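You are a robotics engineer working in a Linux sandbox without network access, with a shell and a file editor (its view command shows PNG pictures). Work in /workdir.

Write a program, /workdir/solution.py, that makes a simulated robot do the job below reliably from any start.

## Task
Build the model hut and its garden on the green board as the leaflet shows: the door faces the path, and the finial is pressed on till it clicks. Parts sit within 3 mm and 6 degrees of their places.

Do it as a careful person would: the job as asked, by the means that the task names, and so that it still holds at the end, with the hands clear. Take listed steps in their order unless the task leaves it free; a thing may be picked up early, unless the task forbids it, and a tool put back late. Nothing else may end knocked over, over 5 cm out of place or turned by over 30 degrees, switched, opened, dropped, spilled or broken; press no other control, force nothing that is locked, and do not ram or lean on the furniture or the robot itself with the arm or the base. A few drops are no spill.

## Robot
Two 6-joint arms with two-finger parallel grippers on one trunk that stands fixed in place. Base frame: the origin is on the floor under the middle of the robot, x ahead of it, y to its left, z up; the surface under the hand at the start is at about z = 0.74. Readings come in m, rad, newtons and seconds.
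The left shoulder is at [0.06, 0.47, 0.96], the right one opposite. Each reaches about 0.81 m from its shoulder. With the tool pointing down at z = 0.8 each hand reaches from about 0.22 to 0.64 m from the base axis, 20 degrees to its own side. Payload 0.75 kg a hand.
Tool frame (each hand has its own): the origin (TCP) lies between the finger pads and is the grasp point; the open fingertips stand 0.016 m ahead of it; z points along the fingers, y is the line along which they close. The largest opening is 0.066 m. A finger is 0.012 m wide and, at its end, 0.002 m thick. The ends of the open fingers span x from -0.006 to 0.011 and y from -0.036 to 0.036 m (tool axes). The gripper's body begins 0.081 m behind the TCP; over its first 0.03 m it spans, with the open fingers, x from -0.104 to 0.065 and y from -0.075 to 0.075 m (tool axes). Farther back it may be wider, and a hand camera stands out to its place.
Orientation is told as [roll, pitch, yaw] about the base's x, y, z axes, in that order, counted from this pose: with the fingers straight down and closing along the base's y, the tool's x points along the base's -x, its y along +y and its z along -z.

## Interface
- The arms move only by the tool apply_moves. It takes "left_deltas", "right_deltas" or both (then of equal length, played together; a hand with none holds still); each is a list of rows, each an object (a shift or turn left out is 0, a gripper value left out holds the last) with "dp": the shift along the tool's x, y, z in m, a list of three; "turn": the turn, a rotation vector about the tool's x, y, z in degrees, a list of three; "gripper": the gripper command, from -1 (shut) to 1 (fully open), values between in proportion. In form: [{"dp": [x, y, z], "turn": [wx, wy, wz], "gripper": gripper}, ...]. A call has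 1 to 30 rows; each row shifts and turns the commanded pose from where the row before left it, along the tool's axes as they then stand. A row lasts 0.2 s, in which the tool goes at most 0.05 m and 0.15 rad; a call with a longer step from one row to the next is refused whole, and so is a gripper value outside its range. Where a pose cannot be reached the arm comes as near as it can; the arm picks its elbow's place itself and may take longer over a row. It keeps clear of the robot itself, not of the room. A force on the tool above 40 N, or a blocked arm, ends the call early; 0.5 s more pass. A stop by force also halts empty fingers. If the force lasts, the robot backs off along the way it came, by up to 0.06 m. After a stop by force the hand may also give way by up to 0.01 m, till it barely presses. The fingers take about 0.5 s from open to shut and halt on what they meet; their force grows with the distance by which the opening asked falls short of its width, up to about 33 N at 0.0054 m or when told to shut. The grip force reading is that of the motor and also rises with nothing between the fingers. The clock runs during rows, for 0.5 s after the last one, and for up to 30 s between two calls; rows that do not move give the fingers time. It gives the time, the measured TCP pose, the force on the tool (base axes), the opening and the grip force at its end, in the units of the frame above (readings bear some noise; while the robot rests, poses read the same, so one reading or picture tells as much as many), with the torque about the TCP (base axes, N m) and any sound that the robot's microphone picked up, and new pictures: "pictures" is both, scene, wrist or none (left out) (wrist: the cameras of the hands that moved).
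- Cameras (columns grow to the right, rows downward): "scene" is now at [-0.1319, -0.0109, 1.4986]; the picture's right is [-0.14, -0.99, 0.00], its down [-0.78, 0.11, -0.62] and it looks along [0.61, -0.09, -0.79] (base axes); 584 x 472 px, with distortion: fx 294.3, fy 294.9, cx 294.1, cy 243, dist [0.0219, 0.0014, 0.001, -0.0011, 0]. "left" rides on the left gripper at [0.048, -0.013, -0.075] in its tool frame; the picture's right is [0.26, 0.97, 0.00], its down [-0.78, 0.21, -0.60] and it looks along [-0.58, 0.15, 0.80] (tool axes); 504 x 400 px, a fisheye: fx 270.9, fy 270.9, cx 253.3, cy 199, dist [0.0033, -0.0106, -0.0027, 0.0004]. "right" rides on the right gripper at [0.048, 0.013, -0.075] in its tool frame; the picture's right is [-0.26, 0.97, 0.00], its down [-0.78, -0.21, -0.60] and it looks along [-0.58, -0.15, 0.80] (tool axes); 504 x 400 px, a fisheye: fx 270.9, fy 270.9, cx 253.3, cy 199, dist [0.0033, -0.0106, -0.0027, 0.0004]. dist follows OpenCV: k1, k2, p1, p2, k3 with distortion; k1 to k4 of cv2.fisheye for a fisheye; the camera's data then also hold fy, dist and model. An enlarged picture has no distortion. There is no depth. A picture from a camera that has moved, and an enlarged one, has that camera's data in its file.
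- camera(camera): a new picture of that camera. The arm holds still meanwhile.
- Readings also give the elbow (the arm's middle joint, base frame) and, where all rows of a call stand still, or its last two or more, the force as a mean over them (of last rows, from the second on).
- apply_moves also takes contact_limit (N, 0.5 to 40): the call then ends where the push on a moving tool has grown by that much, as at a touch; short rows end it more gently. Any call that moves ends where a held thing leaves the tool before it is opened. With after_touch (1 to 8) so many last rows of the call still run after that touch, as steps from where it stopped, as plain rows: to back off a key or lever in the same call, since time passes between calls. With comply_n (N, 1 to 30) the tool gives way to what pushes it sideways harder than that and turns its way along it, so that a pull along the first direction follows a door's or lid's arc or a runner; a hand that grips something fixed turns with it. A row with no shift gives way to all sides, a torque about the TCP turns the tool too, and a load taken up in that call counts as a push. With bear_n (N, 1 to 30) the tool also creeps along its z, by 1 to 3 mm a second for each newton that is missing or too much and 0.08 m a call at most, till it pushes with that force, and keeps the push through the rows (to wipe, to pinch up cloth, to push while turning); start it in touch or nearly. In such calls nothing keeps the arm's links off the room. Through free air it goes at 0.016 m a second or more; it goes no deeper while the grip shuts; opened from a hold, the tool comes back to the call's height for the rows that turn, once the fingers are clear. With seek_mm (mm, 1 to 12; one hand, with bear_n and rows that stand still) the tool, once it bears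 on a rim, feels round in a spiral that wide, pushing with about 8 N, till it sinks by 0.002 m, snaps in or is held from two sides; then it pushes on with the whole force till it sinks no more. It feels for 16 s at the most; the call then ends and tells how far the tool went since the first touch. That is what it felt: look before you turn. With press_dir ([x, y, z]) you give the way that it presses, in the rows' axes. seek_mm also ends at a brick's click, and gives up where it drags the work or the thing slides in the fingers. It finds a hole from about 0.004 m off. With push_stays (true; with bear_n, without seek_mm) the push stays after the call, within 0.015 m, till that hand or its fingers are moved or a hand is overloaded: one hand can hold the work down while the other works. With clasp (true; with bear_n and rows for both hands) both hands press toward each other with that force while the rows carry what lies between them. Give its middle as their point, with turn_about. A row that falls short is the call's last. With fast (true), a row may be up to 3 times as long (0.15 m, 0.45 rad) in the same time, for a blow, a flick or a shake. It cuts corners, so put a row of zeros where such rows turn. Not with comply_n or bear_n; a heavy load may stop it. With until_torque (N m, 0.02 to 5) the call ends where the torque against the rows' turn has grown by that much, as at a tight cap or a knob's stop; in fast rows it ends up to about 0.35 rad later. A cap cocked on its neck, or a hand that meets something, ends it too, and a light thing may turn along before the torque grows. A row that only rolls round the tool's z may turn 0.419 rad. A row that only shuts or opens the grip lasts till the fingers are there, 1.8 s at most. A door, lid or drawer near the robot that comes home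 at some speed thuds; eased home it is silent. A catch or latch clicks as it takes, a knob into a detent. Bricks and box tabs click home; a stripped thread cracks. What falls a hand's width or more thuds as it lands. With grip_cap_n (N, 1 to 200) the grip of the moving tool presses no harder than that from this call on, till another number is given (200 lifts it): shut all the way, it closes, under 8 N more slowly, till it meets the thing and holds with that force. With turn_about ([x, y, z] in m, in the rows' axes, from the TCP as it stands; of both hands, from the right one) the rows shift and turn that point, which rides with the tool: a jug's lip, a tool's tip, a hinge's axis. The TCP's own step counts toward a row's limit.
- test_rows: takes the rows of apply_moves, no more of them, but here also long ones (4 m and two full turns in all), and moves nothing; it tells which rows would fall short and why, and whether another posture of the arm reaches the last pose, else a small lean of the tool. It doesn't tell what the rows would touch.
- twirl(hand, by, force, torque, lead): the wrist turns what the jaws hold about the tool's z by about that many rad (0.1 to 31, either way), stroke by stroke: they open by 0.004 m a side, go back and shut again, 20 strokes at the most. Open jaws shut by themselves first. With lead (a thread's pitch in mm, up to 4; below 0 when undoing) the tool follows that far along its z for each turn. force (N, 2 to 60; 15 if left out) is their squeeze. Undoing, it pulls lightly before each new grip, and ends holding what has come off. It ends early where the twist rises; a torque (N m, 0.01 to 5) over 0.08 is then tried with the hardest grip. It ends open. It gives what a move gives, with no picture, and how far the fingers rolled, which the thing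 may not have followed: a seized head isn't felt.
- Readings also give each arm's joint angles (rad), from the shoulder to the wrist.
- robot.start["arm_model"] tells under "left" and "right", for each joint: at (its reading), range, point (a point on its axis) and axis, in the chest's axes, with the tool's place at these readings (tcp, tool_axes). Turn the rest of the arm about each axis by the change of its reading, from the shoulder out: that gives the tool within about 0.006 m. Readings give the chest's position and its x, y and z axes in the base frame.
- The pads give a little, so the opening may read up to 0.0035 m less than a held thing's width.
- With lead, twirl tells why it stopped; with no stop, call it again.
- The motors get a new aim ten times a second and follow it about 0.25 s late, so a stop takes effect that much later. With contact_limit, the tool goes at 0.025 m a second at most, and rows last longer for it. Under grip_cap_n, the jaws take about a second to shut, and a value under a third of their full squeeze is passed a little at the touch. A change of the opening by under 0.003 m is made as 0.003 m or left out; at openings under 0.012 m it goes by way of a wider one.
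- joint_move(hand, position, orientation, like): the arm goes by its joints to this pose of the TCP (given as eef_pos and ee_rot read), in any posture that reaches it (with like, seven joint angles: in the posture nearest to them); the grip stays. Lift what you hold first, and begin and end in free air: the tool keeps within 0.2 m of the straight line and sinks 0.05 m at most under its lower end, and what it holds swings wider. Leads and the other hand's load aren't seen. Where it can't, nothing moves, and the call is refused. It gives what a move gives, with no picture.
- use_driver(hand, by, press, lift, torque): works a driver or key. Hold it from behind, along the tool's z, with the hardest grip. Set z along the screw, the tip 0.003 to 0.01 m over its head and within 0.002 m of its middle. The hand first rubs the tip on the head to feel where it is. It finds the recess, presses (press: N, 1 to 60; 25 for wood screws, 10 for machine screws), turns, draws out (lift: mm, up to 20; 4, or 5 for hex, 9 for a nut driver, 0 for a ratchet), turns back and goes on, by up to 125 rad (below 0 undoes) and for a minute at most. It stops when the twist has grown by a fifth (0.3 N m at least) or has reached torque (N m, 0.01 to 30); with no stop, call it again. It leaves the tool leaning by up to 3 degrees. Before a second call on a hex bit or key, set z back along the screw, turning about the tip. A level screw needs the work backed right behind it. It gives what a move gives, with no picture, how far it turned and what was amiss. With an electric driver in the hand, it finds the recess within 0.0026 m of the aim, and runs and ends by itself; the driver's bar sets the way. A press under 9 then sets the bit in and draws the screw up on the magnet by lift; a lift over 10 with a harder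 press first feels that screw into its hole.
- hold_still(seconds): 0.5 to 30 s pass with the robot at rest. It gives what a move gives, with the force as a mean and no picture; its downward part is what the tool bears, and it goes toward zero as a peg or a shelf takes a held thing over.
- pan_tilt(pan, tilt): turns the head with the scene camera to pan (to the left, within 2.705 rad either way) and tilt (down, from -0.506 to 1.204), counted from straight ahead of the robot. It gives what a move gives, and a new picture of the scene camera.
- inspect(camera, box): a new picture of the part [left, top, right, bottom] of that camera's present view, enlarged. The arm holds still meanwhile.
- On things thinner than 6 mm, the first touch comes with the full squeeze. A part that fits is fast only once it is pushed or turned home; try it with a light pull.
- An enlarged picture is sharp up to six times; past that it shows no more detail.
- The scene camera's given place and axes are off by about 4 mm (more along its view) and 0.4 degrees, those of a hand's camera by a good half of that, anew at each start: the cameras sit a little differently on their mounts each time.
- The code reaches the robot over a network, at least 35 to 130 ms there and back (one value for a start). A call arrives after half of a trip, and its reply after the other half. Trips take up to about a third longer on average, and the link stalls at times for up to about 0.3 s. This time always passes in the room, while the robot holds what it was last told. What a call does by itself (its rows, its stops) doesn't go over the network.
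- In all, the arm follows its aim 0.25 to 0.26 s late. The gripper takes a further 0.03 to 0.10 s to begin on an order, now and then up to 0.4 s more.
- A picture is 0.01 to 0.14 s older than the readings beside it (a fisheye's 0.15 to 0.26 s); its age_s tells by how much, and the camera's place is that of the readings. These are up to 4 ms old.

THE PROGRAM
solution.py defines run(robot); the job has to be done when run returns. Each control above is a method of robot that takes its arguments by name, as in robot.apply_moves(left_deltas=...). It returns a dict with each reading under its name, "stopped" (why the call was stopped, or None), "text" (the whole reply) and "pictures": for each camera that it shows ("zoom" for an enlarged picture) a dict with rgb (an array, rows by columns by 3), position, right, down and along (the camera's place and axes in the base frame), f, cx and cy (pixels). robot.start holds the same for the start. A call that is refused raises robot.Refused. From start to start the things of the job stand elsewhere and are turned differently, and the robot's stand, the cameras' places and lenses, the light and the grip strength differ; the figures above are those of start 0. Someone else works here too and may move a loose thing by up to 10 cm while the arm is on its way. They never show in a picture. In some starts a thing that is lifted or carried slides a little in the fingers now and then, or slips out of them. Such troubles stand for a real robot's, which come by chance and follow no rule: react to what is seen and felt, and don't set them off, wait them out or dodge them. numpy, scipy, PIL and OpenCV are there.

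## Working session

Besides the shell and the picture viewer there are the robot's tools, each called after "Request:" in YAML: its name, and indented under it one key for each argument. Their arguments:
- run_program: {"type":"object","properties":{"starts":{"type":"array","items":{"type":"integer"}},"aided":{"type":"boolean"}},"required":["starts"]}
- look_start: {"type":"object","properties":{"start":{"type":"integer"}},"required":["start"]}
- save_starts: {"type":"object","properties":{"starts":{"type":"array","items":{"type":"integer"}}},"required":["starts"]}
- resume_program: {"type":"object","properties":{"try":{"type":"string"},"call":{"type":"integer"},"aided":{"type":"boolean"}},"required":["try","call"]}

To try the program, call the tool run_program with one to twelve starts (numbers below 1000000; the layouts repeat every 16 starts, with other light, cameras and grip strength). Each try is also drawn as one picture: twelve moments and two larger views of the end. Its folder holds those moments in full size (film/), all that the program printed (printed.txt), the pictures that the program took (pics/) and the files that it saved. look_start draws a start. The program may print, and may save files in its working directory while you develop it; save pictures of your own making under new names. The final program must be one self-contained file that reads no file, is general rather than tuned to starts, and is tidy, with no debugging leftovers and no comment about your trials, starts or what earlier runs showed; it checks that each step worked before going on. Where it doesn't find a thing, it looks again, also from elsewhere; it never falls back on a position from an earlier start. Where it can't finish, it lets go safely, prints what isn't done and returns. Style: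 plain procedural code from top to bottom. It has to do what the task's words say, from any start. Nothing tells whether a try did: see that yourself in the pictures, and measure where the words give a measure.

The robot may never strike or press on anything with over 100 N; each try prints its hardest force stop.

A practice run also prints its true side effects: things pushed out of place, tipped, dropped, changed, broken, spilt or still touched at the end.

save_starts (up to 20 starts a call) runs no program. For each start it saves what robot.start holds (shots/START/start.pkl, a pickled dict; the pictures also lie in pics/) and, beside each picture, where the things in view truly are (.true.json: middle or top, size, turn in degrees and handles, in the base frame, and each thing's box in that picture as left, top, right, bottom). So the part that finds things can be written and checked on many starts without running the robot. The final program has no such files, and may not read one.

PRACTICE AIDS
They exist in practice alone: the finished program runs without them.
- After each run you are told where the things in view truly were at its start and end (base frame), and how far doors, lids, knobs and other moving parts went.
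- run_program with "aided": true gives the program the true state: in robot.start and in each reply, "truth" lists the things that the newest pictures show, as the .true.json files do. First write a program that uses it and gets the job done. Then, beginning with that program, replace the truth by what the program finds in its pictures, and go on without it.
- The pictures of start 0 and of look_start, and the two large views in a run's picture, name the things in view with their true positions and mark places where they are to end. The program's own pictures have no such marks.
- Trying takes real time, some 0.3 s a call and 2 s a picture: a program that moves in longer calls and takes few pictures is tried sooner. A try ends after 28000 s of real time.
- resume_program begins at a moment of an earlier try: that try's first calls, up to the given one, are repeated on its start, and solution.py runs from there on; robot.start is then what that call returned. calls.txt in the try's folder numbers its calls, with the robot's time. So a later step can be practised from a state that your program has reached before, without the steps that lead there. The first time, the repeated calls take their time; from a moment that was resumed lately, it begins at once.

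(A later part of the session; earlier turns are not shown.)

```bash
cd /workdir; cat src/a_geom.py src/b_kit.py src/c_arm.py
```

```text
"""Builds the model hut and its garden with two soft arms, guided by their cameras."""
from itertools import islice, product

import cv2
import numpy as np
from scipy.linalg import block_diag
from scipy.spatial import ConvexHull
from scipy.spatial.transform import Rotation

MM = 0.001
DEG = np.pi / 180
UP = np.array([0.0, 0.0, 1.0])
TABLE_Z = 0.74


# ---------------------------------------------------------------- poses

def rot_x(a):
    return np.array([[1, 0, 0], [0, np.cos(a), -np.sin(a)], [0, np.sin(a), np.cos(a)]])


def rot_y(a):
    return np.array([[np.cos(a), 0, np.sin(a)], [0, 1, 0], [-np.sin(a), 0, np.cos(a)]])


def rot_z(a):
    return np.array([[np.cos(a), -np.sin(a), 0], [np.sin(a), np.cos(a), 0], [0, 0, 1]])


def pose(place=(0, 0, 0), turn=None):
    T = np.eye(4)
    T[:3, 3] = place
    if turn is not None:
        T[:3, :3] = turn
    return T


def inverse(T):
    return pose(-T[:3, :3].T @ T[:3, 3], T[:3, :3].T)


def carry(T, points):
    return np.asarray(points) @ T[:3, :3].T + T[:3, 3]


def turn_of(vector):
    return cv2.Rodrigues(np.asarray(vector, float))[0]


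def vector_of(turn):
    return Rotation.from_matrix(turn).as_rotvec()


def step_pose(step):
    return pose(step[:3], turn_of(step[3:]))


def step_of(T):
    return np.concatenate([T[:3, 3], vector_of(T[:3, :3])])


def adjoint(T):
    """Turns a small step along a pose's own axes into the shift and turn that it gives the room's origin."""
    R = T[:3, :3]
    return np.block([[R, np.cross(T[:3, 3], R.T).T], [np.zeros((3, 3)), R]])


def shifted(T, shift):
    return pose(T[:3, 3] + shift, T[:3, :3])


def heading(T):
    return np.arctan2(T[1, 0], T[0, 0])


def lean(T):
    return np.arccos(np.clip(T[2, 2], -1, 1))


def wrapped(angle, period=2 * np.pi):
    return (angle + period / 2) % period - period / 2


def length(v):
    return np.linalg.norm(v, axis=-1)


def unit(v):
    return v / (length(v)[..., None] + 1e-12)


# ---------------------------------------------------------------- solids (sizes in mm)

def hull(corners, stuff, flat=False):
    """A convex solid. A flat one is a mark on a face: a hole, a path."""
    corners = np.array(corners, float) * MM
    planes = []
    for plane in ConvexHull(corners).equations:
        if not any(np.allclose(plane, other, atol=1e-6) for other in planes):
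            planes.append(plane)
    planes = np.array(planes)
    on = np.abs(corners @ planes[:, :3].T + planes[:, 3]) < 1e-7
    edges = []
    for i in range(len(planes)):
        for j in range(i):
            ends = corners[on[:, i] & on[:, j]]
            if len(ends) == 2 and (not flat or max(planes[i, 2], planes[j, 2]) > 0.99):
                edges.append([ends[0], ends[1], planes[i, :3], planes[j, :3]])
    middle = corners.mean(0)
    return {'planes': planes[np.arange(8) % len(planes)], 'edges': np.array(edges), 'stuff': stuff, 'flat': flat,
            'corners': corners, 'middle': middle, 'reach': length(corners - middle).max()}


def box(x, y, z, stuff, flat=False):
    return hull([(a, b, c) for a in x for b in y for c in z], stuff, flat)


def span(middle, width):
    return middle - width / 2, middle + width / 2


def turned(profile, stuff, at=(0, 0), flat=False):
    """A round solid from its outline [(radius, height), ...], as a list of cone slices."""
    profile = np.array(profile, float) * MM
    at = np.array(at, float) * MM
    sides = unit(np.diff(profile, axis=0)[:, ::-1] * [1, -1])
    slices = []
    for i in range(len(sides)):
        (r0, z0), (r1, z1) = profile[i], profile[i + 1]
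        rings = [(r1, z1, sides[i], sides[i + 1] if i + 1 < len(sides) else np.array([0.0, 1.0]))]
        if i == 0 and not flat:
            rings.append((r0, z0, sides[0], np.array([0.0, -1.0])))
        slices.append({'cone': np.array([at[0], at[1], r0, z0, r1, z1]), 'rings': rings, 'side': sides[i],
                       'stuff': stuff, 'flat': flat, 'middle': np.array([at[0], at[1], (z0 + z1) / 2]),
                       'reach': np.hypot(max(r0, r1), (z1 - z0) / 2)})
    return slices


def skin_of(solids):
    """Points along the edges of the solids, for collision tests."""
    points = [np.zeros((0, 3))]
    for solid in solids:
        for a, b, _, _ in solid.get('edges', []):
            points.append(np.linspace(a, b, 2 + int(length(b - a) / (6 * MM))))
        if 'cone' in solid:
            x, y, r0, z0, r1, z1 = solid['cone']
            for r, z in np.linspace((r0, z0), (r1, z1), 2 + int((z1 - z0) / (12 * MM))):
                a = np.linspace(0, 2 * np.pi, 8 + int(r / MM), endpoint=False)
                points.append(np.column_stack([x + r * np.cos(a), y + r * np.sin(a), z + 0 * a]))
    return np.unique(np.concatenate(points).round(4), axis=0)


def shape(solids, bulk=None):
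    """What a thing looks like (solids) and the room that it takes (bulk)."""
    bulk = [solid for solid in solids if not solid['flat']] if bulk is None else bulk
    skin = skin_of(bulk)
    middle = (skin.min(0) + skin.max(0)) / 2
    return {'solids': solids, 'bulk': bulk, 'skin': skin, 'middle': middle, 'reach': length(skin - middle).max()}


def distance_to(solids, points):
    """The signed distance of the nearest of the points from the solids; it errs on the small side."""
    nearest = 9.0
    for solid in solids:
        if 'planes' in solid:
            away = (points @ solid['planes'][:, :3].T + solid['planes'][:, 3]).max(-1)
        else:
            x, y, r0, z0, _, z1 = solid['cone']
            side = (length(points[..., :2] - (x, y)) - r0) * solid['side'][0] + (points[..., 2] - z0) * solid['side'][1]
            away = np.maximum(side, np.maximum(z0 - points[..., 2], points[..., 2] - z1))
        nearest = min(nearest, away.min(initial=9.0))
    return nearest


def gap_between(one, other, T, enough):
    """The gap between two shapes, the first at pose T in the other's frame, as far as it is under enough."""
    if length(carry(T, one['middle']) - other['middle']) > one['reach'] + other['reach'] + enough:
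        return enough
    for a, b, step in ((one, other, T), (other, one, inverse(T))):
        points = carry(step, a['skin'])
        points = points[length(points - b['middle']) < b['reach'] + enough]
        if len(points):
            enough = min(enough, distance_to(b['bulk'], points))
    return enough


def body(name, form=None, T=None, parent=None):
    """A rigid thing; T is its pose in its parent, or in the room if it has none."""
    return {'name': name, **(form or {}), 'T': np.eye(4) if T is None else T, 'parent': parent}


def placed(thing):
    return thing['T'] if thing['parent'] is None else placed(thing['parent']) @ thing['T']


def middle_of(thing):
    return carry(placed(thing), thing['middle'])


def rides_on(thing, other):
    return thing is other or (thing['parent'] is not None and rides_on(thing['parent'], other))


def root_of(thing):
    return thing if thing['parent'] is None else root_of(thing['parent'])


def without(things, *left_out):
    return [thing for thing in things if not any(thing is other for other in left_out)]


# ---------------------------------------------------------------- the kit

COLOURS = {'table': (215, 180, 135), 'lawn': (145, 205, 115), 'hole': (73, 113, 57), 'path': (255, 240, 180),
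           'bark': (150, 105, 75), 'holder': (195, 150, 104), 'wall': (255, 215, 88), 'white': (245, 235, 215),
           'pane': (115, 155, 200), 'tile': (215, 115, 78), 'peg': (230, 185, 130), 'blue': (90, 130, 190),
           'gold': (235, 185, 75), 'fir': (85, 145, 88), 'leaf': (133, 212, 99), 'dark': (50, 48, 48),
           'shade': (15, 42, 20), 'paper': (250, 255, 255)}
STUFFS = list(COLOURS)

HUT = (-35.0, 30.0)
POST_HOLES = [(HUT[0] + a, HUT[1] + b) for a in (-38, 38) for b in (-38, 38)]
FENCE_SLOTS = [(-92.0, -80.0), (25.0, -80.0), (92.0, -80.0)]
TREE_HOLE = (90.0, 52.0)
BARREL_HOLE = (66.0, -22.0)
LAWN = 20.0


def board_solids():
    top = (LAWN, LAWN + 0.05)
    solids = [box(span(0, 260), span(0, 200), (1.5, LAWN), 'lawn')]
    solids += [box(span(x, 20.8), span(y, 20.8), top, 'hole', True) for x, y in POST_HOLES]
    solids += [box(span(x, 53), span(y, 6.8), top, 'hole', True) for x, y in FENCE_SLOTS]
    solids += turned([(8.4, z) for z in top], 'hole', TREE_HOLE, True)
    solids += turned([(13.4, z) for z in top], 'hole', BARREL_HOLE, True)
    path = [(-58, -99), (-11.4, -99), (-23.6, -10.7), (-45.8, -10.7)]
    return solids + [hull([(x, y, z) for x, y in path for z in top], 'path', True)]


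def post_solids():
    ridges = [box(span(x, 5.95), span(y, 5.95), (0.2, 79.9), 'bark') for x in (-6.8, 6.8) for y in (-6.8, 6.8)]
    return ridges + [box(span(0, 9.7), span(0, 9.7), (0.22, 79.88), 'bark')]


def wall_solids(kind):
    """A wall runs along its x; its outer face looks along -y."""
    solids = [box(span(0, 63.4), span(0, 5.7), (0.3, 69.6), 'wall')]
    if kind == 'door':
        solids.append(box(span(0, 25.6), (-4.6, -2.5), (0.5, 43.7), 'bark'))
    if kind == 'window':
        solids.append(box(span(0, 25.5), (-4.5, -2.5), (28.2, 53.5), 'white'))
        solids += [box(span(x, 9.7), (-4.6, -4.5), span(z, 9.7), 'pane') for x in (-5.8, 5.8) for z in (35, 46.6)]
    return solids


def fence_solids():
    solids = [box(span(0, 51.4), span(0, 5.6), (0.2, 15.6), 'white'), box(span(0, 46), span(0, 3.9), (28.2, 32.8), 'white')]
    for x in (-21.3, -7.1, 7.1, 21.3):
        outline = [(x - 4.4, 15), (x + 4.4, 15), (x + 4.4, 39), (x, 43.7), (x - 4.4, 39)]
        solids.append(hull([(a, y, z) for a, z in outline for y in (-2.8, 2.8)], 'white'))
    return solids


def block(width, depth, height):
    return [box(span(0, width), span(0, depth), (0, height), 'dark')]


SHAPES = {
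    'post': shape(post_solids(), block(20, 20, 80)),
    'door wall': shape(wall_solids('door'), block(64, 6, 70)),
    'window wall': shape(wall_solids('window'), block(64, 6, 70)),
    'plain wall': shape(wall_solids('plain'), block(64, 6, 70)),
    'fence': shape(fence_solids(), block(52, 6, 44)),
    'barrel': shape(turned([(12, 0), (13, 1), (13, 40.6), (11.8, 41.8)], 'blue')),
    'finial': shape(turned([(12, 0), (11.9, 11.4), (11.1, 15), (6, 20), (4, 25), (1.5, 28.5), (0.4, 29.2)], 'gold')),
    'large roof': shape(turned([(32.5, 0), (34, 1.5), (34, 8.5)], 'peg') + turned([(70.3, 8.5), (63.7, 27.5)], 'tile')
                        + turned([(14, 27.5), (14, 40.2), (12.3, 41.8)], 'peg')),
    'medium roof': shape(turned([(64.2, 0), (49.3, 19.7)], 'tile') + turned([(14, 19.7), (14, 32.2), (12.3, 33.8)], 'peg')),
    'small roof': shape(turned([(50.2, 0), (37.4, 12), (23, 20.5), (7, 24.3)], 'tile')
                        + turned([(7, 24.3), (7, 36.2), (5.4, 37.8)], 'peg')),
    'trunk': shape(turned([(7, 0), (8, 1), (8, 54.8)], 'bark') + turned([(4, 54.8), (4, 93.7), (3, 94.7)], 'peg')),
    'wide crown': shape(turned([(23.6, 0), (27.3, 6.7), (28.1, 15.2), (21, 23.7)], 'fir')
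                        + turned([(4.4, 23.7), (4.4, 23.75)], 'shade', flat=True)),
    'small crown': shape(turned([(16.8, 0), (20, 3.9), (20.2, 12), (15.9, 20), (11.6, 25), (2, 29)], 'leaf')),
}
WEIGHTS = {'large roof': 1.5, 'medium roof': 1.1, 'small roof': 0.5}  # in N

# How the kit is packed in its two trays.
RACK = ([('post', x, 125) for x in (-90, -30, 30, 90)]
        + [('window wall', -55, 60), ('plain wall', 55, 60), ('window wall', -55, -5), ('door wall', 55, -5)]
        + [('fence', x, -70) for x in (-83, 0, 83)] + [('barrel', -55, -125), ('finial', 50, -125)])
TRAY = [('trunk', 85, 135), ('large roof', -55, 90), ('medium roof', -60, -75), ('small roof', 76, -108),
        ('wide crown', 86, 2), ('small crown', 85, 78)]
TRAY_FLOOR = 4.0
TRAY_HALF = np.array([135.0, 170.0])
ROUND = [name for name, _, _ in TRAY] + ['barrel', 'finial']
SYMMETRY = {'post': np.pi / 2, 'plain wall': np.pi, 'fence': np.pi, **{name: 0.0 for name in ROUND}}


def tray_shape(holders):
    x, y = TRAY_HALF
    rims = [box(span(side * (x - 2.5), 5), (-y, y), (0, 12), 'table') for side in (-1, 1)]
    rims += [box((-x, x), span(side * (y - 2.5), 5), (0, 12), 'table') for side in (-1, 1)]
    return shape(holders, rims + [solid for solid in holders if not solid['flat']])


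def rack_solids():
    height = (TRAY_FLOOR, 15.8)
    solids = [box(span(0, 215.8), span(125, 35.8), height, 'holder')]
    solids += [box(span(x, 22), span(125, 22), (15.8, 15.85), 'bark', True) for kind, x, _ in RACK if kind == 'post']
    for kind, x, y in RACK:
        if 'wall' in kind or kind == 'fence':
            half = 26 if kind == 'fence' else 32
            for side in (-1, 1):
                solids.append(box(span(x + side * (half + 2.35), 3), span(y, 7.5), height, 'holder'))
                solids += [box(span(x + side * (half - 1.45), 10.6), span(y + face * 5.6, 3.7), height, 'holder')
                           for face in (-1, 1)]
    return solids


def stand_solids():
    _, x, y = TRAY[0]
    return [box(span(x, 35.6), span(y, 35.6), (TRAY_FLOOR, 17.7), 'holder')] + turned([(9, 17.7), (9, 17.75)], 'bark', (x, y), True)


def leaflet_solids():
    """The leaflet leans back on its stand; its x runs along its foot."""
    return [hull([(x, y, z) for x in (-210, 210) for y, z in ((0, 2), (150, 258), (150, 0))], 'paper')]


# ---------------------------------------------------------------- the arms

SIDES = ('left', 'right')
UPPER_ARM, ELBOW_SKEW, FOREARM, WRIST = np.hypot(0.05955, 0.3), np.arctan2(0.05955, 0.3), 0.3, 0.1998
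TOOL_AXES = np.array([[0.0, 0, 1], [0, 1, 0], [-1, 0, 0]])
FINGERS_DOWN = np.diag([-1.0, 1, -1])
FINGERTIP = 16.5
FULL_OPENING = 66.0
STRETCH = 0.602
JOINTS_LOW = np.array([-2.2, -1.2, -1.5, -2.6, 0.25, -3.0])
JOINTS_HIGH = np.array([2.2, 1.2, 1.3, 2.6, 2.17, 3.0])
GIVE = np.array([5.5, 5.3, 6.2, 12.0, 12.0, 12.0]) * 1e-3  # rad that a joint yields for each N m


def chain(arm, q):
    """The tool's pose at these joint angles, and a point and the axis of each joint."""
    waist = rot_z(q[0])
    fore = waist @ rot_y(q[1] + q[2])
    elbow = arm['shoulder'] + (waist @ rot_y(q[1] + ELBOW_SKEW))[:, 2] * UPPER_ARM
    wrist = elbow + fore[:, 0] * FOREARM
    rolled = fore @ rot_x(q[3])
    R = rolled @ rot_y(q[4]) @ rot_x(q[5]) @ TOOL_AXES
    points = np.array([arm['shoulder'], arm['shoulder'], elbow, wrist, wrist, wrist])
    axes = np.array([UP, waist[:, 1], waist[:, 1], fore[:, 0], rolled[:, 1], R[:, 2]])
    return pose(wrist + R[:, 2] * WRIST, R), points, axes


def tool_at(arm, q):
    return chain(arm, q)[0]


def joints_for(arm, T):
    """Joint angles for a tool pose, elbow up; a pose out of reach gives the stretched arm."""
    w = T[:3, 3] - T[:3, 2] * WRIST - arm['shoulder']
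    out, far = np.hypot(w[0], w[1]), length(w)
    upper = np.arctan2(out, w[2]) - np.arccos(min(1.0, (UPPER_ARM ** 2 + far ** 2 - FOREARM ** 2) / (2 * UPPER_ARM * far)))
    fore = np.arctan2(UPPER_ARM * np.cos(upper) - w[2], out - UPPER_ARM * np.sin(upper))
    waist = np.arctan2(w[1], w[0])
    M = (rot_z(waist) @ rot_y(fore)).T @ T[:3, :3] @ TOOL_AXES.T
    return np.array([waist, upper - ELBOW_SKEW, fore - upper + ELBOW_SKEW, np.arctan2(M[1, 0], -M[2, 0]),
                     np.arccos(np.clip(M[0, 0], -1, 1)), np.arctan2(M[0, 1], M[0, 2])])


def leeway(arm, T):
    """By what angle a true tool pose may change before a joint is at its limit or the arm is stretched."""
    q = joints_for(arm, T) - arm['offsets']
    slack = STRETCH - length(T[:3, 3] - T[:3, 2] * WRIST - arm['shoulder'])
    return min((q - JOINTS_LOW).min(), (JOINTS_HIGH - q).min(), slack / WRIST)


def jacobian(arm, q, point):
    _, points, axes = chain(arm, q)
    return np.vstack([np.cross(axes, point - points).T, axes.T])


def friction_of(arm, q):
    """For each joint: how far its aim leads it on average, and by how much more or less it must to move it."""
    T, points, _ = chain(arm, q)
    upper, fore = np.maximum(((T[:3, 3] + points[3]) / 2 - points[1:3]) @ rot_z(q[0])[:, 0], 0.15)
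    weight = 0.0 if arm['holds'] is None else WEIGHTS.get(arm['holds']['name'], 0.15)
    sag = np.array([0, -9 * upper, -4 * fore, 0, 0, 0]) * 1e-3 + GIVE * jacobian(arm, q, T[:3, 3])[2] * weight
    return sag, np.array([1.6, 30 * upper, 28 * fore, 1.2, 4.0, 1.0]) * 1e-3


def lead_of(arm, force, moment):
    """How far each joint's aim leads it, as the motors' torques tell; they are reported as a damped wrench."""
    effect = jacobian(arm, arm['q'], chain(arm, arm['q'])[1][3])
    wrench = np.concatenate([force, moment])
    return -GIVE * (effect.T @ wrench + np.clip(0.0028 * np.linalg.solve(effect, wrench) * (1, 1, 1, 0, 0, 0), -1.5, 1.5))


def read_pose(reply, side):
    turn = Rotation.from_euler('xyz', reply[side + '_ee_rot']).as_matrix()
    return pose(reply[side + '_eef_pos'], turn @ FINGERS_DOWN)


def finger_solids(y):
    """One finger, its tip at y from the middle."""
    s = np.sign(y)
    blade = ([(a, y + s * b, FINGERTIP) for a in (-5, 5) for b in (0, 1.5)]
             + [(a, y + s * b, -38) for a in (-24, 16.5) for b in (5.5, 20)])
    return [hull(blade, 'dark'), box((-28, 25), (y + s * 5.5, y + s * 26), (-58, -38), 'dark'),
            box((-21, 18), (y + s * 7, y + s * 25), (-82, -58), 'dark')]


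def palm_solids(side):
    y = -15 if side == 'left' else 15
    return [box((-24, 24), (-77, 77), (-110, -80), 'dark'), box((-36, 36), (-35, 35), (-110, -98), 'dark'),
            box((-30, 28), (-28, 28), (-230, -110), 'dark'), box((-107, -30), (-26, 26), (-142, -96), 'dark'),
            box((24, 66), span(y, 24), (-96, -70), 'dark')]


FINGERS = [shape(finger_solids(-1e-6)), shape(finger_solids(1e-6))]
LIMB = shape([box((-200, 25), (-35, 35), (-35, 35), 'dark')])


def hand_pieces(arm, opening):
    """The palm and both fingers, each with its pose in the tool's frame."""
    return [(arm['palm'], np.eye(4))] + [(finger, pose((0, s * opening * MM / 2, 0))) for s, finger in zip((-1, 1), FINGERS)]


def forearm_piece(arm, T):
    _, points, axes = chain(arm, joints_for(arm, T))
    return LIMB, inverse(T) @ pose(points[3], np.column_stack([axes[3], axes[4], np.cross(axes[3], axes[4])]))


# ---------------------------------------------------------------- what is believed, and how surely

def doubt(shift, turn, about=(0, 0, 0)):
    """How far a thing may be off along and about its own axes (mm, degrees), turning about a point of it."""
    spread = np.diag(np.concatenate([np.broadcast_to(shift, 3) * MM, np.broadcast_to(turn, 3) * DEG]))
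    spread[:3, 3:] = np.cross(about, np.eye(3)).T @ spread[3:, 3:]
    return spread


def track(world, thing, spread):
    """Gives a thing six places in the covariance of all that is estimated."""
    thing['slot'] = slice(len(world['cover']), len(world['cover']) + 6)
    world['tracked'].append(thing)
    world['cover'] = block_diag(world['cover'], spread @ spread.T)
    return thing


def loosen(world, thing, spread):
    world['cover'][thing['slot'], thing['slot']] += spread @ spread.T


def fade(world, thing, kept):
    world['cover'][thing['slot']] *= kept
    world['cover'][:, thing['slot']] *= kept


def put(world, thing, parent, T, spread):
    """Believes a thing anew to be at pose T in a parent."""
    thing['parent'], thing['T'] = parent, T
    fade(world, thing, 0.0)
    loosen(world, thing, spread)


def sway(world, thing):
    """How each estimated value moves a thing, as the shift and turn that it gives the room's origin."""
    effect = np.zeros((6, len(world['cover'])))
    while thing is not None:
        if 'offsets' in thing:
            effect[:, thing['slot']] = jacobian(thing, thing['q'] + thing['offsets'], np.zeros(3))
        elif 'slot' in thing:
            effect[:, thing['slot']] = adjoint(placed(thing))
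        thing = thing['parent']
    return effect


def attach(world, thing, parent):
    """From now on the thing rides on the parent."""
    T = placed(thing)
    change = np.eye(len(world['cover']))
    change[thing['slot']] = adjoint(inverse(T)) @ (sway(world, thing) - sway(world, parent))
    world['cover'] = change @ world['cover'] @ change.T
    thing['parent'], thing['T'] = parent, T if parent is None else inverse(placed(parent)) @ T


def snapshot(world):
    return [thing['offsets' if 'offsets' in thing else 'T'] for thing in world['tracked']]


def nudge(world, homes, step):
    """Sets all estimates a step away from a snapshot."""
    for thing, home in zip(world['tracked'], homes):
        if 'offsets' in thing:
            thing['offsets'] = home + step[thing['slot']]
            thing['T'] = tool_at(thing, thing['q'] + thing['offsets'])
        else:
            thing['T'] = home @ step_pose(step[thing['slot']])


def remember(world):
    return snapshot(world), world['cover'].copy()


def recall(world, belief):
    nudge(world, belief[0], np.zeros(len(belief[1])))
    world['cover'] = belief[1].copy()


WOBBLE = doubt(0.35, 0.08)


def note(world, arm, T):
    """Takes in a new reading of a tool's pose. What the joint offsets leave unexplained fades with the way gone."""
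    step = step_of(inverse(arm['read']) @ T)
    kept = np.exp(-length(step[:3]) / 0.06 - length(step[3:]) / 0.4)
    arm['hand']['T'] = step_pose(kept * step_of(arm['hand']['T']))
    fade(world, arm['hand'], kept)
    loosen(world, arm['hand'], WOBBLE * np.sqrt(1 - kept ** 2))
    loosen(world, arm, np.eye(6) * 2e-4 * (1 - kept))
    arm['read'], arm['q'] = T, joints_for(arm, T)
    arm['T'] = tool_at(arm, arm['q'] + arm['offsets'])


def make_arm(world, side, start):
    """An arm's readings are off by an offset in each joint; its camera sits a little off its given place."""
    T = read_pose(start, side)
    arm = body(side, T=T)
    arm.update(shoulder=np.array(start['chest position']) + start['arm_model'][side]['point'][1], read=T,
               offsets=np.zeros(6), lead=np.zeros(6), opening=start[side + '_gripper_width'] / MM,
               palm=shape(palm_solids(side)), holds=None)
    arm['q'] = joints_for(arm, T)
    track(world, arm, np.diag([0.016, 0.008, 0.008, 0.04, 0.03, 0.035]))
    arm['hand'] = track(world, body(side + ' hand', parent=arm), WOBBLE)
    mount = inverse(T) @ given_pose(start['pictures'][side])
    arm['camera'] = track(world, body(side, T=mount, parent=arm['hand']), doubt((1.8, 1.8, 2.5), 0.25))
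    arm['camera'].update(given=mount, whole=make_view(start['pictures'][side], arm['camera']))
    return arm
```

```bash
cd /workdir; cat src/d_see.py
```

```text
# ---------------------------------------------------------------- cameras

def given_pose(picture):
    axes = np.array([picture['right'], picture['down'], picture['along']], float).T
    u, _, v = np.linalg.svd(axes)
    return pose(picture['position'], u @ v)


def make_view(picture, camera):
    rgb = np.asarray(picture['rgb'], np.float32)
    return {'camera': camera, 'rgb': rgb, 'log': np.log(cv2.GaussianBlur(rgb, (0, 0), 0.7) + 10),
            'focal': np.array([picture['f'], picture.get('fy', picture['f'])]),
            'centre': np.array([picture['cx'], picture['cy']]), 'lens': picture.get('model'),
            'dist': picture.get('dist'), 'size': np.array(rgb.shape[1::-1]), 'hidden': np.zeros(rgb.shape[:2], np.uint8),
            'blurred': {}}


def bend(view, x, y, z):
    """Camera coordinates to the picture plane, with the lens's distortion."""
    k = view['dist']
    if view['lens'] == 'fisheye':
        r = np.hypot(x, y) + 1e-12
        a = np.arctan2(r, z)
        b = np.minimum(a, 1.3) ** 2
        scale = a * (1 + b * (k[0] + b * (k[1] + b * (k[2] + b * k[3])))) / r
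        return np.stack([x * scale, y * scale], -1)
    z = np.maximum(z, 1e-3)
    x, y = x / z, y / z
    if view['lens'] == 'radial':
        b = x * x + y * y
        scale = 1 + b * (k[0] + b * (k[1] + b * k[4]))
        x, y = (x * scale + 2 * k[2] * x * y + k[3] * (b + 2 * x * x),
                y * scale + k[2] * (b + 2 * y * y) + 2 * k[3] * x * y)
    return np.stack([x, y], -1)


def pixels(view, points):
    local = carry(inverse(placed(view['camera'])), points)
    return bend(view, local[..., 0], local[..., 1], local[..., 2]) * view['focal'] + view['centre']


def rays(view, spots):
    want = (np.asarray(spots, float) - view['centre']) / view['focal']
    flat = want.copy()
    for _ in range(1 if view['lens'] is None else 5):
        if view['lens'] == 'fisheye':
            a = length(flat)[..., None] + 1e-12
            local = np.concatenate([flat * np.sin(a) / a, np.cos(a)], -1)
        else:
            local = np.concatenate([flat, np.ones_like(flat[..., :1])], -1)
        flat = flat + want - bend(view, local[..., 0], local[..., 1], local[..., 2])
    return unit(local) @ placed(view['camera'])[:3, :3].T


def on_level(view, spots, z):
    eye, way = placed(view['camera'])[:3, 3], rays(view, spots)
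    return eye + way * ((z - eye[2]) / way[..., 2])[..., None]


def sample(image, spots):
    spots = np.asarray(spots, np.float32)
    if spots.size == 0:
        return np.zeros(spots.shape[:-1] + image.shape[2:])
    grid = spots.reshape(len(spots), -1, 2)
    found = [cv2.remap(image, grid[k:k + 30000], None, cv2.INTER_LINEAR, borderMode=cv2.BORDER_REPLICATE)
             for k in range(0, len(grid), 30000)]
    return np.concatenate(found).reshape(spots.shape[:-1] + image.shape[2:])


def in_sight(view, spots, margin=3):
    inside = np.all((spots > margin) & (spots < view['size'] - 1 - margin), -1)
    return inside & (sample(view['hidden'], spots) == 0)


def hide(view, points, grow):
    """Masks the outline of these points, grown by so many pixels."""
    local = carry(inverse(placed(view['camera'])), points)
    points = points[local[:, 2] > 0.3 * length(local)]
    if len(points) > 2:
        outline = cv2.convexHull(np.clip(pixels(view, points), -4000, 4000).astype(np.int32))
        cv2.fillConvexPoly(view['hidden'], outline, 1)
        cv2.polylines(view['hidden'], [outline], True, 1, int(np.clip(2 * grow, 1, 200)))


def hide_arms(world, view):
    eye = placed(view['camera'])[:3, 3]
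    along = np.linspace(0, 1, 8)[:, None, None]
    for arm in world['arms']:
        own = rides_on(view['camera'], arm)
        T = placed(arm['hand'])
        unsure = np.sqrt(world['cover'][arm['slot'], arm['slot']].trace()) * 0.1 + 1.5 * MM
        for piece, at in hand_pieces(arm, arm['opening']):
            for solid in piece['solids'][:1 if own and piece is arm['palm'] else None]:
                ends = solid['edges'][:, :2]
                points = carry(T @ at, (ends[:, 0] * along + ends[:, 1] * (1 - along)).reshape(-1, 3))
                near = max(length(points - eye).mean(), 0.06)
                hide(view, points, 2 + view['focal'][0] * (0.8 * MM if own else unsure) / near)
        if not own:
            _, joints, _ = chain(arm, arm['q'] + arm['offsets'])
            for a, b in ((joints[1], joints[2]), (joints[2], joints[3]), (joints[3], joints[3] + 0.03 * T[:3, 2])):
                points = np.linspace(a, b, 8)
                hide(view, points, view['focal'][0] * 0.055 / length(points - eye).min())
    if view['lens'] == 'fisheye':
        view['hidden'] |= cv2.dilate((view['rgb'].max(2) < 4).astype(np.uint8), np.ones((9, 9)))


def take(world, camera, point=None, radius=None):
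    """A new picture of a camera; with a point, an enlarged one of what lies within a radius of it."""
    if point is None:
        picture = world['robot'].camera(camera=camera['name'])['pictures'][camera['name']]
    else:
        whole = camera['whole']
        half = radius * whole['focal'][0] / length(point - placed(camera)[:3, 3])
        half = np.clip(half, whole['size'][0] / 13, whole['size'][1] / 2 - 2)
        spot = np.clip(pixels(whole, point), half, whole['size'] - 1 - half)
        frame = [int(round(edge)) for edge in (*(spot - half), *(spot + half))]
        picture = world['robot'].inspect(camera=camera['name'], box=frame)['pictures']['zoom']
    given = camera['given']
    if camera['parent'] is not None:
        arm = camera['parent']['parent']
        note(world, arm, shifted(arm['read'], picture['position'] - (arm['read'] @ given)[:3, 3]))
        given = arm['read'] @ given
    view = make_view(picture, body('lens', T=inverse(given) @ given_pose(picture), parent=camera))
    hide_arms(world, view)
    return view


# ---------------------------------------------------------------- what a camera should see

def cast(things, eye, ways):
    """For each ray: the distance to the first solid, its stuff and its normal there."""
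    far = np.full(len(ways), 9.0)
    stuff = np.zeros(len(ways), int)
    normal = np.tile(UP, (len(ways), 1))
    for thing in things:
        T = placed(thing)
        start, local = carry(inverse(T), eye), ways @ T[:3, :3]
        for solid in thing['solids']:
            to = solid['middle'] - start
            along = local @ to
            near = np.flatnonzero((to @ to - along ** 2 < solid['reach'] ** 2) & (along > -solid['reach']))
            if len(near) == 0:
                continue
            way = local[near] + 1e-12
            t, hit, face = cast_hull(solid, start, way) if 'planes' in solid else cast_cone(solid, start, way)
            hit &= (t > 0) & (t < far[near])
            far[near[hit]] = t[hit]
            stuff[near[hit]] = STUFFS.index(solid['stuff'])
            normal[near[hit]] = face[hit] @ T[:3, :3].T
    return far, stuff, normal


def cast_hull(solid, start, way):
    planes = solid['planes']
    rate = way @ planes[:, :3].T
    t = -(planes[:, :3] @ start + planes[:, 3]) / rate
    entering = np.where(rate < 0, t, -9.0)
    first = entering.max(1)
    return first, first < np.where(rate >= 0, t, 9.0).min(1), planes[entering.argmax(1), :3]


def cast_cone(solid, start, way):
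    x, y, r0, z0, r1, z1 = solid['cone']
    slope = (r1 - r0) / (z1 - z0)
    off, r = start[:2] - (x, y), r0 + slope * (start[2] - z0)
    ends = np.sort((np.array([z0, z1]) - start[2]) / way[:, 2:], 1)
    a = (way[:, :2] ** 2).sum(1) - (slope * way[:, 2]) ** 2
    b = way[:, :2] @ off - slope * way[:, 2] * r
    c = off @ off - r * r
    cap = a * ends[:, 0] ** 2 + 2 * b * ends[:, 0] + c <= 0
    root = b * b - a * c
    t = np.where(cap, ends[:, 0], (-b - np.sqrt(np.abs(root))) / a)
    side = unit(np.column_stack([unit(off + t[:, None] * way[:, :2]), np.full(len(t), -slope)]))
    return t, cap | ((root >= 0) & (t >= ends[:, 0]) & (t <= ends[:, 1])), np.where(cap[:, None], -np.sign(way[:, 2:]) * UP, side)


def edge_points(solid, eye, spacing):
    """Points on a solid's edges and outline: rows of (point, tangent, one normal, the other normal)."""
    rows = [np.zeros((0, 4, 3))]
    lines = list(solid.get('edges', []))
    if 'cone' in solid:
        x, y, r0, z0, r1, z1 = solid['cone']
        for r, z, one, other in solid['rings']:
            count = int(np.clip(2 * np.pi * r / spacing, 12, 120))
            a = (np.arange(count) + 0.5) * 2 * np.pi / count
            out = np.column_stack([np.cos(a), np.sin(a), 0 * a])
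            rows.append(np.stack([out * r + (x, y, z), np.cross(UP, out), out * one[0] + UP * one[1],
                                  out * other[0] + UP * other[1]], 1))
        off = eye[:2] - (x, y)
        graze = (r0 + (r1 - r0) / (z1 - z0) * (eye[2] - z0)) / (length(off) + 1e-9)
        if abs(graze) < 1 and not solid['flat']:
            for a in np.arctan2(off[1], off[0]) + np.arccos(graze) * np.array([-1, 1]):
                out = np.array([np.cos(a), np.sin(a), 0])
                lines.append([out * r0 + (x, y, z0), out * r1 + (x, y, z1), -out, out])
    for a, b, one, other in lines:
        count = int(np.clip(np.round(length(b - a) / spacing), 0, 40))
        part = np.empty((count, 4, 3))
        part[:, 0] = a + np.outer((np.arange(count) + 0.5) / max(count, 1), b - a)
        part[:, 1:] = unit(b - a), one, other
        rows.append(part)
    return np.concatenate(rows)


TONE = np.array([[0.577, 0.577, 0.577], [1.77, -1.77, 0.0], [1.02, 1.02, -2.04]])
TONES = np.log(np.array([COLOURS[name] for name in STUFFS]) + 10.0) @ TONE.T
SIDE_TONE = np.array([-0.8, 0.2, 0.35])


def in_frame(view, things):
    """The things that may show in a view."""
    ways = rays(view, view['size'] * np.array([(0.5, 0.5), (0, 0), (0, 1), (1, 0), (1, 1)]))
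    wide = np.arccos((ways[1:] @ ways[0]).min())
    middles = [middle_of(thing) - placed(view['camera'])[:3, 3] for thing in things]
    return [thing for thing, middle in zip(things, middles)
            if np.arccos(0.9999 * unit(middle) @ ways[0]) < wide + np.arcsin(min(1.0, thing['reach'] / length(middle))) + 0.03]


def expected_edges(view, things, others=(), spacing=7.0):
    """The edges of the things that this view should show, with the change of colour across each."""
    eye = placed(view['camera'])[:3, 3]
    local, owner, own, flat = [np.zeros((0, 4, 3))], [], [], []
    for index, thing in enumerate(things):
        from_eye = carry(inverse(placed(thing)), eye)
        for solid in thing['solids']:
            gap = spacing * max(length(solid['middle'] - from_eye), 0.05) / view['focal'][0]
            rows = edge_points(solid, from_eye, min(gap, 0.6 * solid['reach']))
            local.append(rows)
            owner += [index] * len(rows)
            own += [STUFFS.index(solid['stuff'])] * len(rows)
            flat += [solid['flat']] * len(rows)
    local, owner, own, flat = np.concatenate(local), np.array(owner, int), np.array(own, int), np.array(flat, bool)
    poses = np.array([placed(thing) for thing in things]).reshape(-1, 4, 4)[owner]
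    turned_rows = np.einsum('nij,nkj->nki', poses[:, :3, :3], local)
    points = turned_rows[:, 0] + poses[:, :3, 3]
    facing = np.einsum('nki,ni->nk', turned_rows[:, 2:], unit(eye - points))
    crease = (facing.min(1) > 0) & ~flat
    sharp = (turned_rows[:, 2] * turned_rows[:, 3]).sum(1) < 0.85
    spots = pixels(view, points)
    run = pixels(view, points + 1e-4 * turned_rows[:, 1]) - spots
    keep = (facing.max(1) > 0) & (sharp | ~crease) & in_sight(view, spots)
    shown = length(run) * length(points - eye) / (1e-4 * view['focal'][0])
    keep = np.flatnonzero(keep & (shown > 0.15) & (1.3 * shown > np.arange(len(run)) * 0.618 % 1))
    across = unit(run[keep])[:, ::-1] * (1, -1)
    probes = spots[keep, None] + across[:, None] * np.array([-2.6, -0.8, 0, 0.8, 2.6])[:, None]
    far, stuff, normal = cast(list(things) + list(others), eye, rays(view, probes).reshape(-1, 3))
    far, stuff, normal = far.reshape(-1, 5), stuff.reshape(-1, 5), normal.reshape(-1, 5, 3)
    good = (far[:, 2] > length(points[keep] - eye) - 0.7 * MM) & (stuff[:, 0] == stuff[:, 1]) & (stuff[:, 3] == stuff[:, 4])
    good &= (stuff[:, 1] == own[keep]) | (stuff[:, 3] == own[keep])
    coloured = stuff[:, 1] != stuff[:, 3]
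    plain = ((normal[:, 0] * normal[:, 1]).sum(1) > 0.9) & ((normal[:, 3] * normal[:, 4]).sum(1) > 0.9)
    good &= np.where(coloured, ~crease[keep], plain & ((normal[:, 1] * normal[:, 3]).sum(1) < 0.85))
    tones = TONES[stuff] + SIDE_TONE * (1 - np.maximum(normal[..., 2:], 0))
    change = tones[:, 4] - tones[:, 0]
    keep = keep[good]
    return {'view': view, 'things': list(things), 'owner': owner[keep], 'local': local[keep, 0], 'across': across[good],
            'change': change[good], 'coloured': coloured[good],
            'grain': np.hypot(1.0, 0.45 * MM * view['focal'][0] / length(points[keep] - eye))}


# ---------------------------------------------------------------- fitting the belief to the pictures

def edge_places(edges):
    poses = np.array([placed(thing) for thing in edges['things']]).reshape(-1, 4, 4)[edges['owner']]
    return np.einsum('nij,nj->ni', poses[:, :3, :3], edges['local']) + poses[:, :3, 3]


def edge_motion(world, edges, spread):
    """Where the edge points lie in the picture, and how each column of the spread moves them."""
    view, points = edges['view'], edge_places(edges)
    spots = pixels(view, points)
    slope = np.stack([pixels(view, points + 1e-5 * axis) - spots for axis in np.eye(3)], -1) / 1e-5
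    slope = np.concatenate([slope, np.cross(points[:, None], slope)], -1)
    motion = np.zeros((len(points), 2, spread.shape[1]))
    own = sway(world, view['camera'])
    for index, thing in enumerate(edges['things']):
        mine = edges['owner'] == index
        motion[mine] = slope[mine] @ ((sway(world, thing) - own) @ spread)
    return spots, motion


def likeness(found, change):
    """From 0 to 1: how well the change of colour found across an edge suits the one expected, shade allowed for."""
    change = change + np.clip(found - change, (-0.5, 0, 0), (0.5, 0, 0))
    strength = length(found) + 1e-6
    suit = np.maximum((found * unit(change)).sum(-1) / strength, 0)
    return suit ** 3 * (1 - np.exp(-(strength / (0.3 * length(change) + 0.07)) ** 2))


def match(edges, spots, reach, any_edge):
    """Seeks each edge across its expected place; gives the offsets in pixels and how sure each is.
    An edge that doesn't show the expected colours counts only with the weight any_edge."""
    view, across = edges['view'], edges['across']
    reach = np.ceil(reach * np.median(edges['grain']))
    steps = np.arange(-reach - 2, reach + 2.01, 0.5)
    line = spots[:, None] + across[:, None] * steps[:, None]
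    side = across[:, None, ::-1] * (1.5, -1.5)
    logs = (sample(view['log'], line - side) + sample(view['log'], line) + sample(view['log'], line + side)) / 3
    tones, bright = logs @ TONE.T, np.exp(logs)
    found = (tones[:, 6:] - tones[:, :-6])[:, 1:-1]
    like = np.maximum(likeness(found, edges['change'][:, None]) * edges['coloured'][:, None],
                      any_edge * (1 - np.exp(-(length(found) / 0.2) ** 2)))
    sharp = length(bright[:, 4:-2] - bright[:, 2:-4])
    peak = (sharp[:, 1:-1] >= sharp[:, :-2]) & (sharp[:, 1:-1] > sharp[:, 2:]) & in_sight(view, line[:, 4:-4])
    steep = np.sqrt(sharp[:, 1:-1] / (sharp[:, 1:-1].max(1, keepdims=True) + 1e-6))
    best = (like * peak * steep * np.exp(-0.7 * (steps[4:-4] / reach) ** 2)).argmax(1)
    n = np.arange(len(best))
    a, b, c = sharp[n, best], sharp[n, best + 1], sharp[n, best + 2]
    return steps[4:-4][best] + np.clip(0.25 * (a - c) / (a - 2 * b + c - 1e-9), -0.25, 0.25), (like * peak)[n, best]


def agreement(view, spots, across, change, width):
    """From 0 to 1 for each spot: how well a blurred picture shows the expected change of colour there."""
    width = round(width, 1)
    if width not in view['blurred']:
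        view['blurred'][width] = (cv2.GaussianBlur(view['log'], (0, 0), 0.5 * width) @ TONE.T).astype(np.float32)
    found = sample(view['blurred'][width], spots + across * width) - sample(view['blurred'][width], spots - across * width)
    suit = np.clip((found * change).sum(-1) / (0.8 * length(change) ** 2 + 0.05), 0, 1) * likeness(found, change)
    return np.where(in_sight(view, spots), suit, 0.15)


def search(world, groups, spread, tries=400):
    """Random search, coarse to fine, for the step that lays the colour edges best on the pictures."""
    random = np.random.default_rng(1)
    sets, rows = [], [np.zeros((0, spread.shape[1]))]
    for edges in groups:
        spots, motion = edge_motion(world, edges, spread)
        unsure = length(np.einsum('ni,nij->nj', edges['across'], motion)) > 1.2 * edges['grain']
        pick = random.permutation(np.flatnonzero(edges['coloured'] & unsure))[:200]
        if len(pick) > 5:
            sets.append((edges, pick, spots[pick], motion[pick]))
            rows.append(motion[pick].reshape(2 * len(pick), -1) / np.sqrt(len(pick)))
    _, sizes, ways = np.linalg.svd(np.concatenate(rows), full_matrices=False)
    ways = ways[sizes > 0.6][:9]
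    if len(ways) == 0:
        return np.zeros(spread.shape[1])
    middle, scatter = np.zeros(len(ways)), 1.2 * np.eye(len(ways))
    for level in range(6):
        noise = random.standard_normal((tries * (4 if level == 0 else 1), len(ways)))
        noise[0] = 0
        guesses = middle + noise @ scatter.T
        score = -0.2 * (guesses ** 2).sum(1)
        for edges, pick, spots, motion in sets:
            across, motion = edges['across'][pick], motion @ ways.T
            width = np.clip(0.4 * np.median(length(np.einsum('ni,nij->nj', across, motion @ scatter))), 1.5, 8.0)
            at = spots + (guesses @ motion.reshape(-1, len(ways)).T).reshape(len(guesses), -1, 2)
            score += agreement(edges['view'], at, across, edges['change'][pick], width).sum(1)
        best = guesses[np.argsort(-score)[:tries // 16]]
        middle = 0.5 * (best[0] + best.mean(0))
        scatter = np.linalg.cholesky(np.atleast_2d(np.cov(best.T)) + 0.08 * scatter @ scatter.T)
    return middle @ ways


def all_edges(world, views, things, spacing):
    groups = [expected_edges(view, in_frame(view, things), in_frame(view, without(known(world), *things)), spacing)
              for view in views]
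    return [edges for edges in groups if len(edges['owner'])]


def known(world):
    return [thing for thing in world['things'] if thing['found']]


def fit(world, views, things, needed=(), least=0.5):
    """Moves the estimates till the edges of the things lie on the pictures, and notes for each thing
    how many of its colour edges were in sight and what share was found. Keeps the result only if the needed show."""
    homes = snapshot(world)
    values, ways = np.linalg.eigh(world['cover'])
    spread = ways * np.sqrt(np.maximum(values, 0))
    guess = search(world, all_edges(world, views, things, 11.0), spread)
    for stage, reach in enumerate((4.0, 2.5, 1.7, 1.3)):
        nudge(world, homes, spread @ guess)
        if stage % 2 == 0:
            groups = all_edges(world, views, things, 7.0)
        rows, misses, trust = [np.zeros((0, len(spread)))], [np.zeros(0)], [np.zeros(0)]
        for edges in groups:
            spots, motion = edge_motion(world, edges, spread)
            edges['miss'], edges['like'] = match(edges, spots, reach, 0.3 * (stage > 1))
            rows.append(np.einsum('ni,nij->nj', edges['across'] / edges['grain'][:, None], motion))
            misses.append(edges['miss'] / edges['grain'])
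            trust.append(edges['like'])
        rows, misses, trust = np.concatenate(rows), np.concatenate(misses), np.concatenate(trust)
        step = np.zeros(len(spread))
        for scale in reach * np.array([0.7, 0.5, 0.35, 0.3]):
            weight = 0.6 * trust / (1 + ((misses - rows @ step) / scale) ** 2) ** 1.5
            normal = rows.T @ (rows * weight[:, None]) + np.eye(len(spread))
            step = np.linalg.solve(normal, rows.T @ (weight * misses) - guess)
        guess = guess + step
    for thing in world['things']:
        hits = [np.zeros(0)] + [(np.minimum(edges['like'] / 0.45, 1) * (np.abs(edges['miss']) < 0.9 * edges['grain']))[
            edges['coloured'] & (edges['owner'] == index)] for edges in groups
            for index, other in enumerate(edges['things']) if rides_on(other, thing)]
        hits = np.concatenate(hits)
        thing['count'], thing['share'] = len(hits), hits.sum() / max(len(hits), 1)
    good = all(thing['count'] >= 8 and thing['share'] >= least for thing in needed)
    nudge(world, homes, spread @ guess * good)
    if good:
        world['cover'] = spread @ np.linalg.solve(normal, spread.T)
    return good
```

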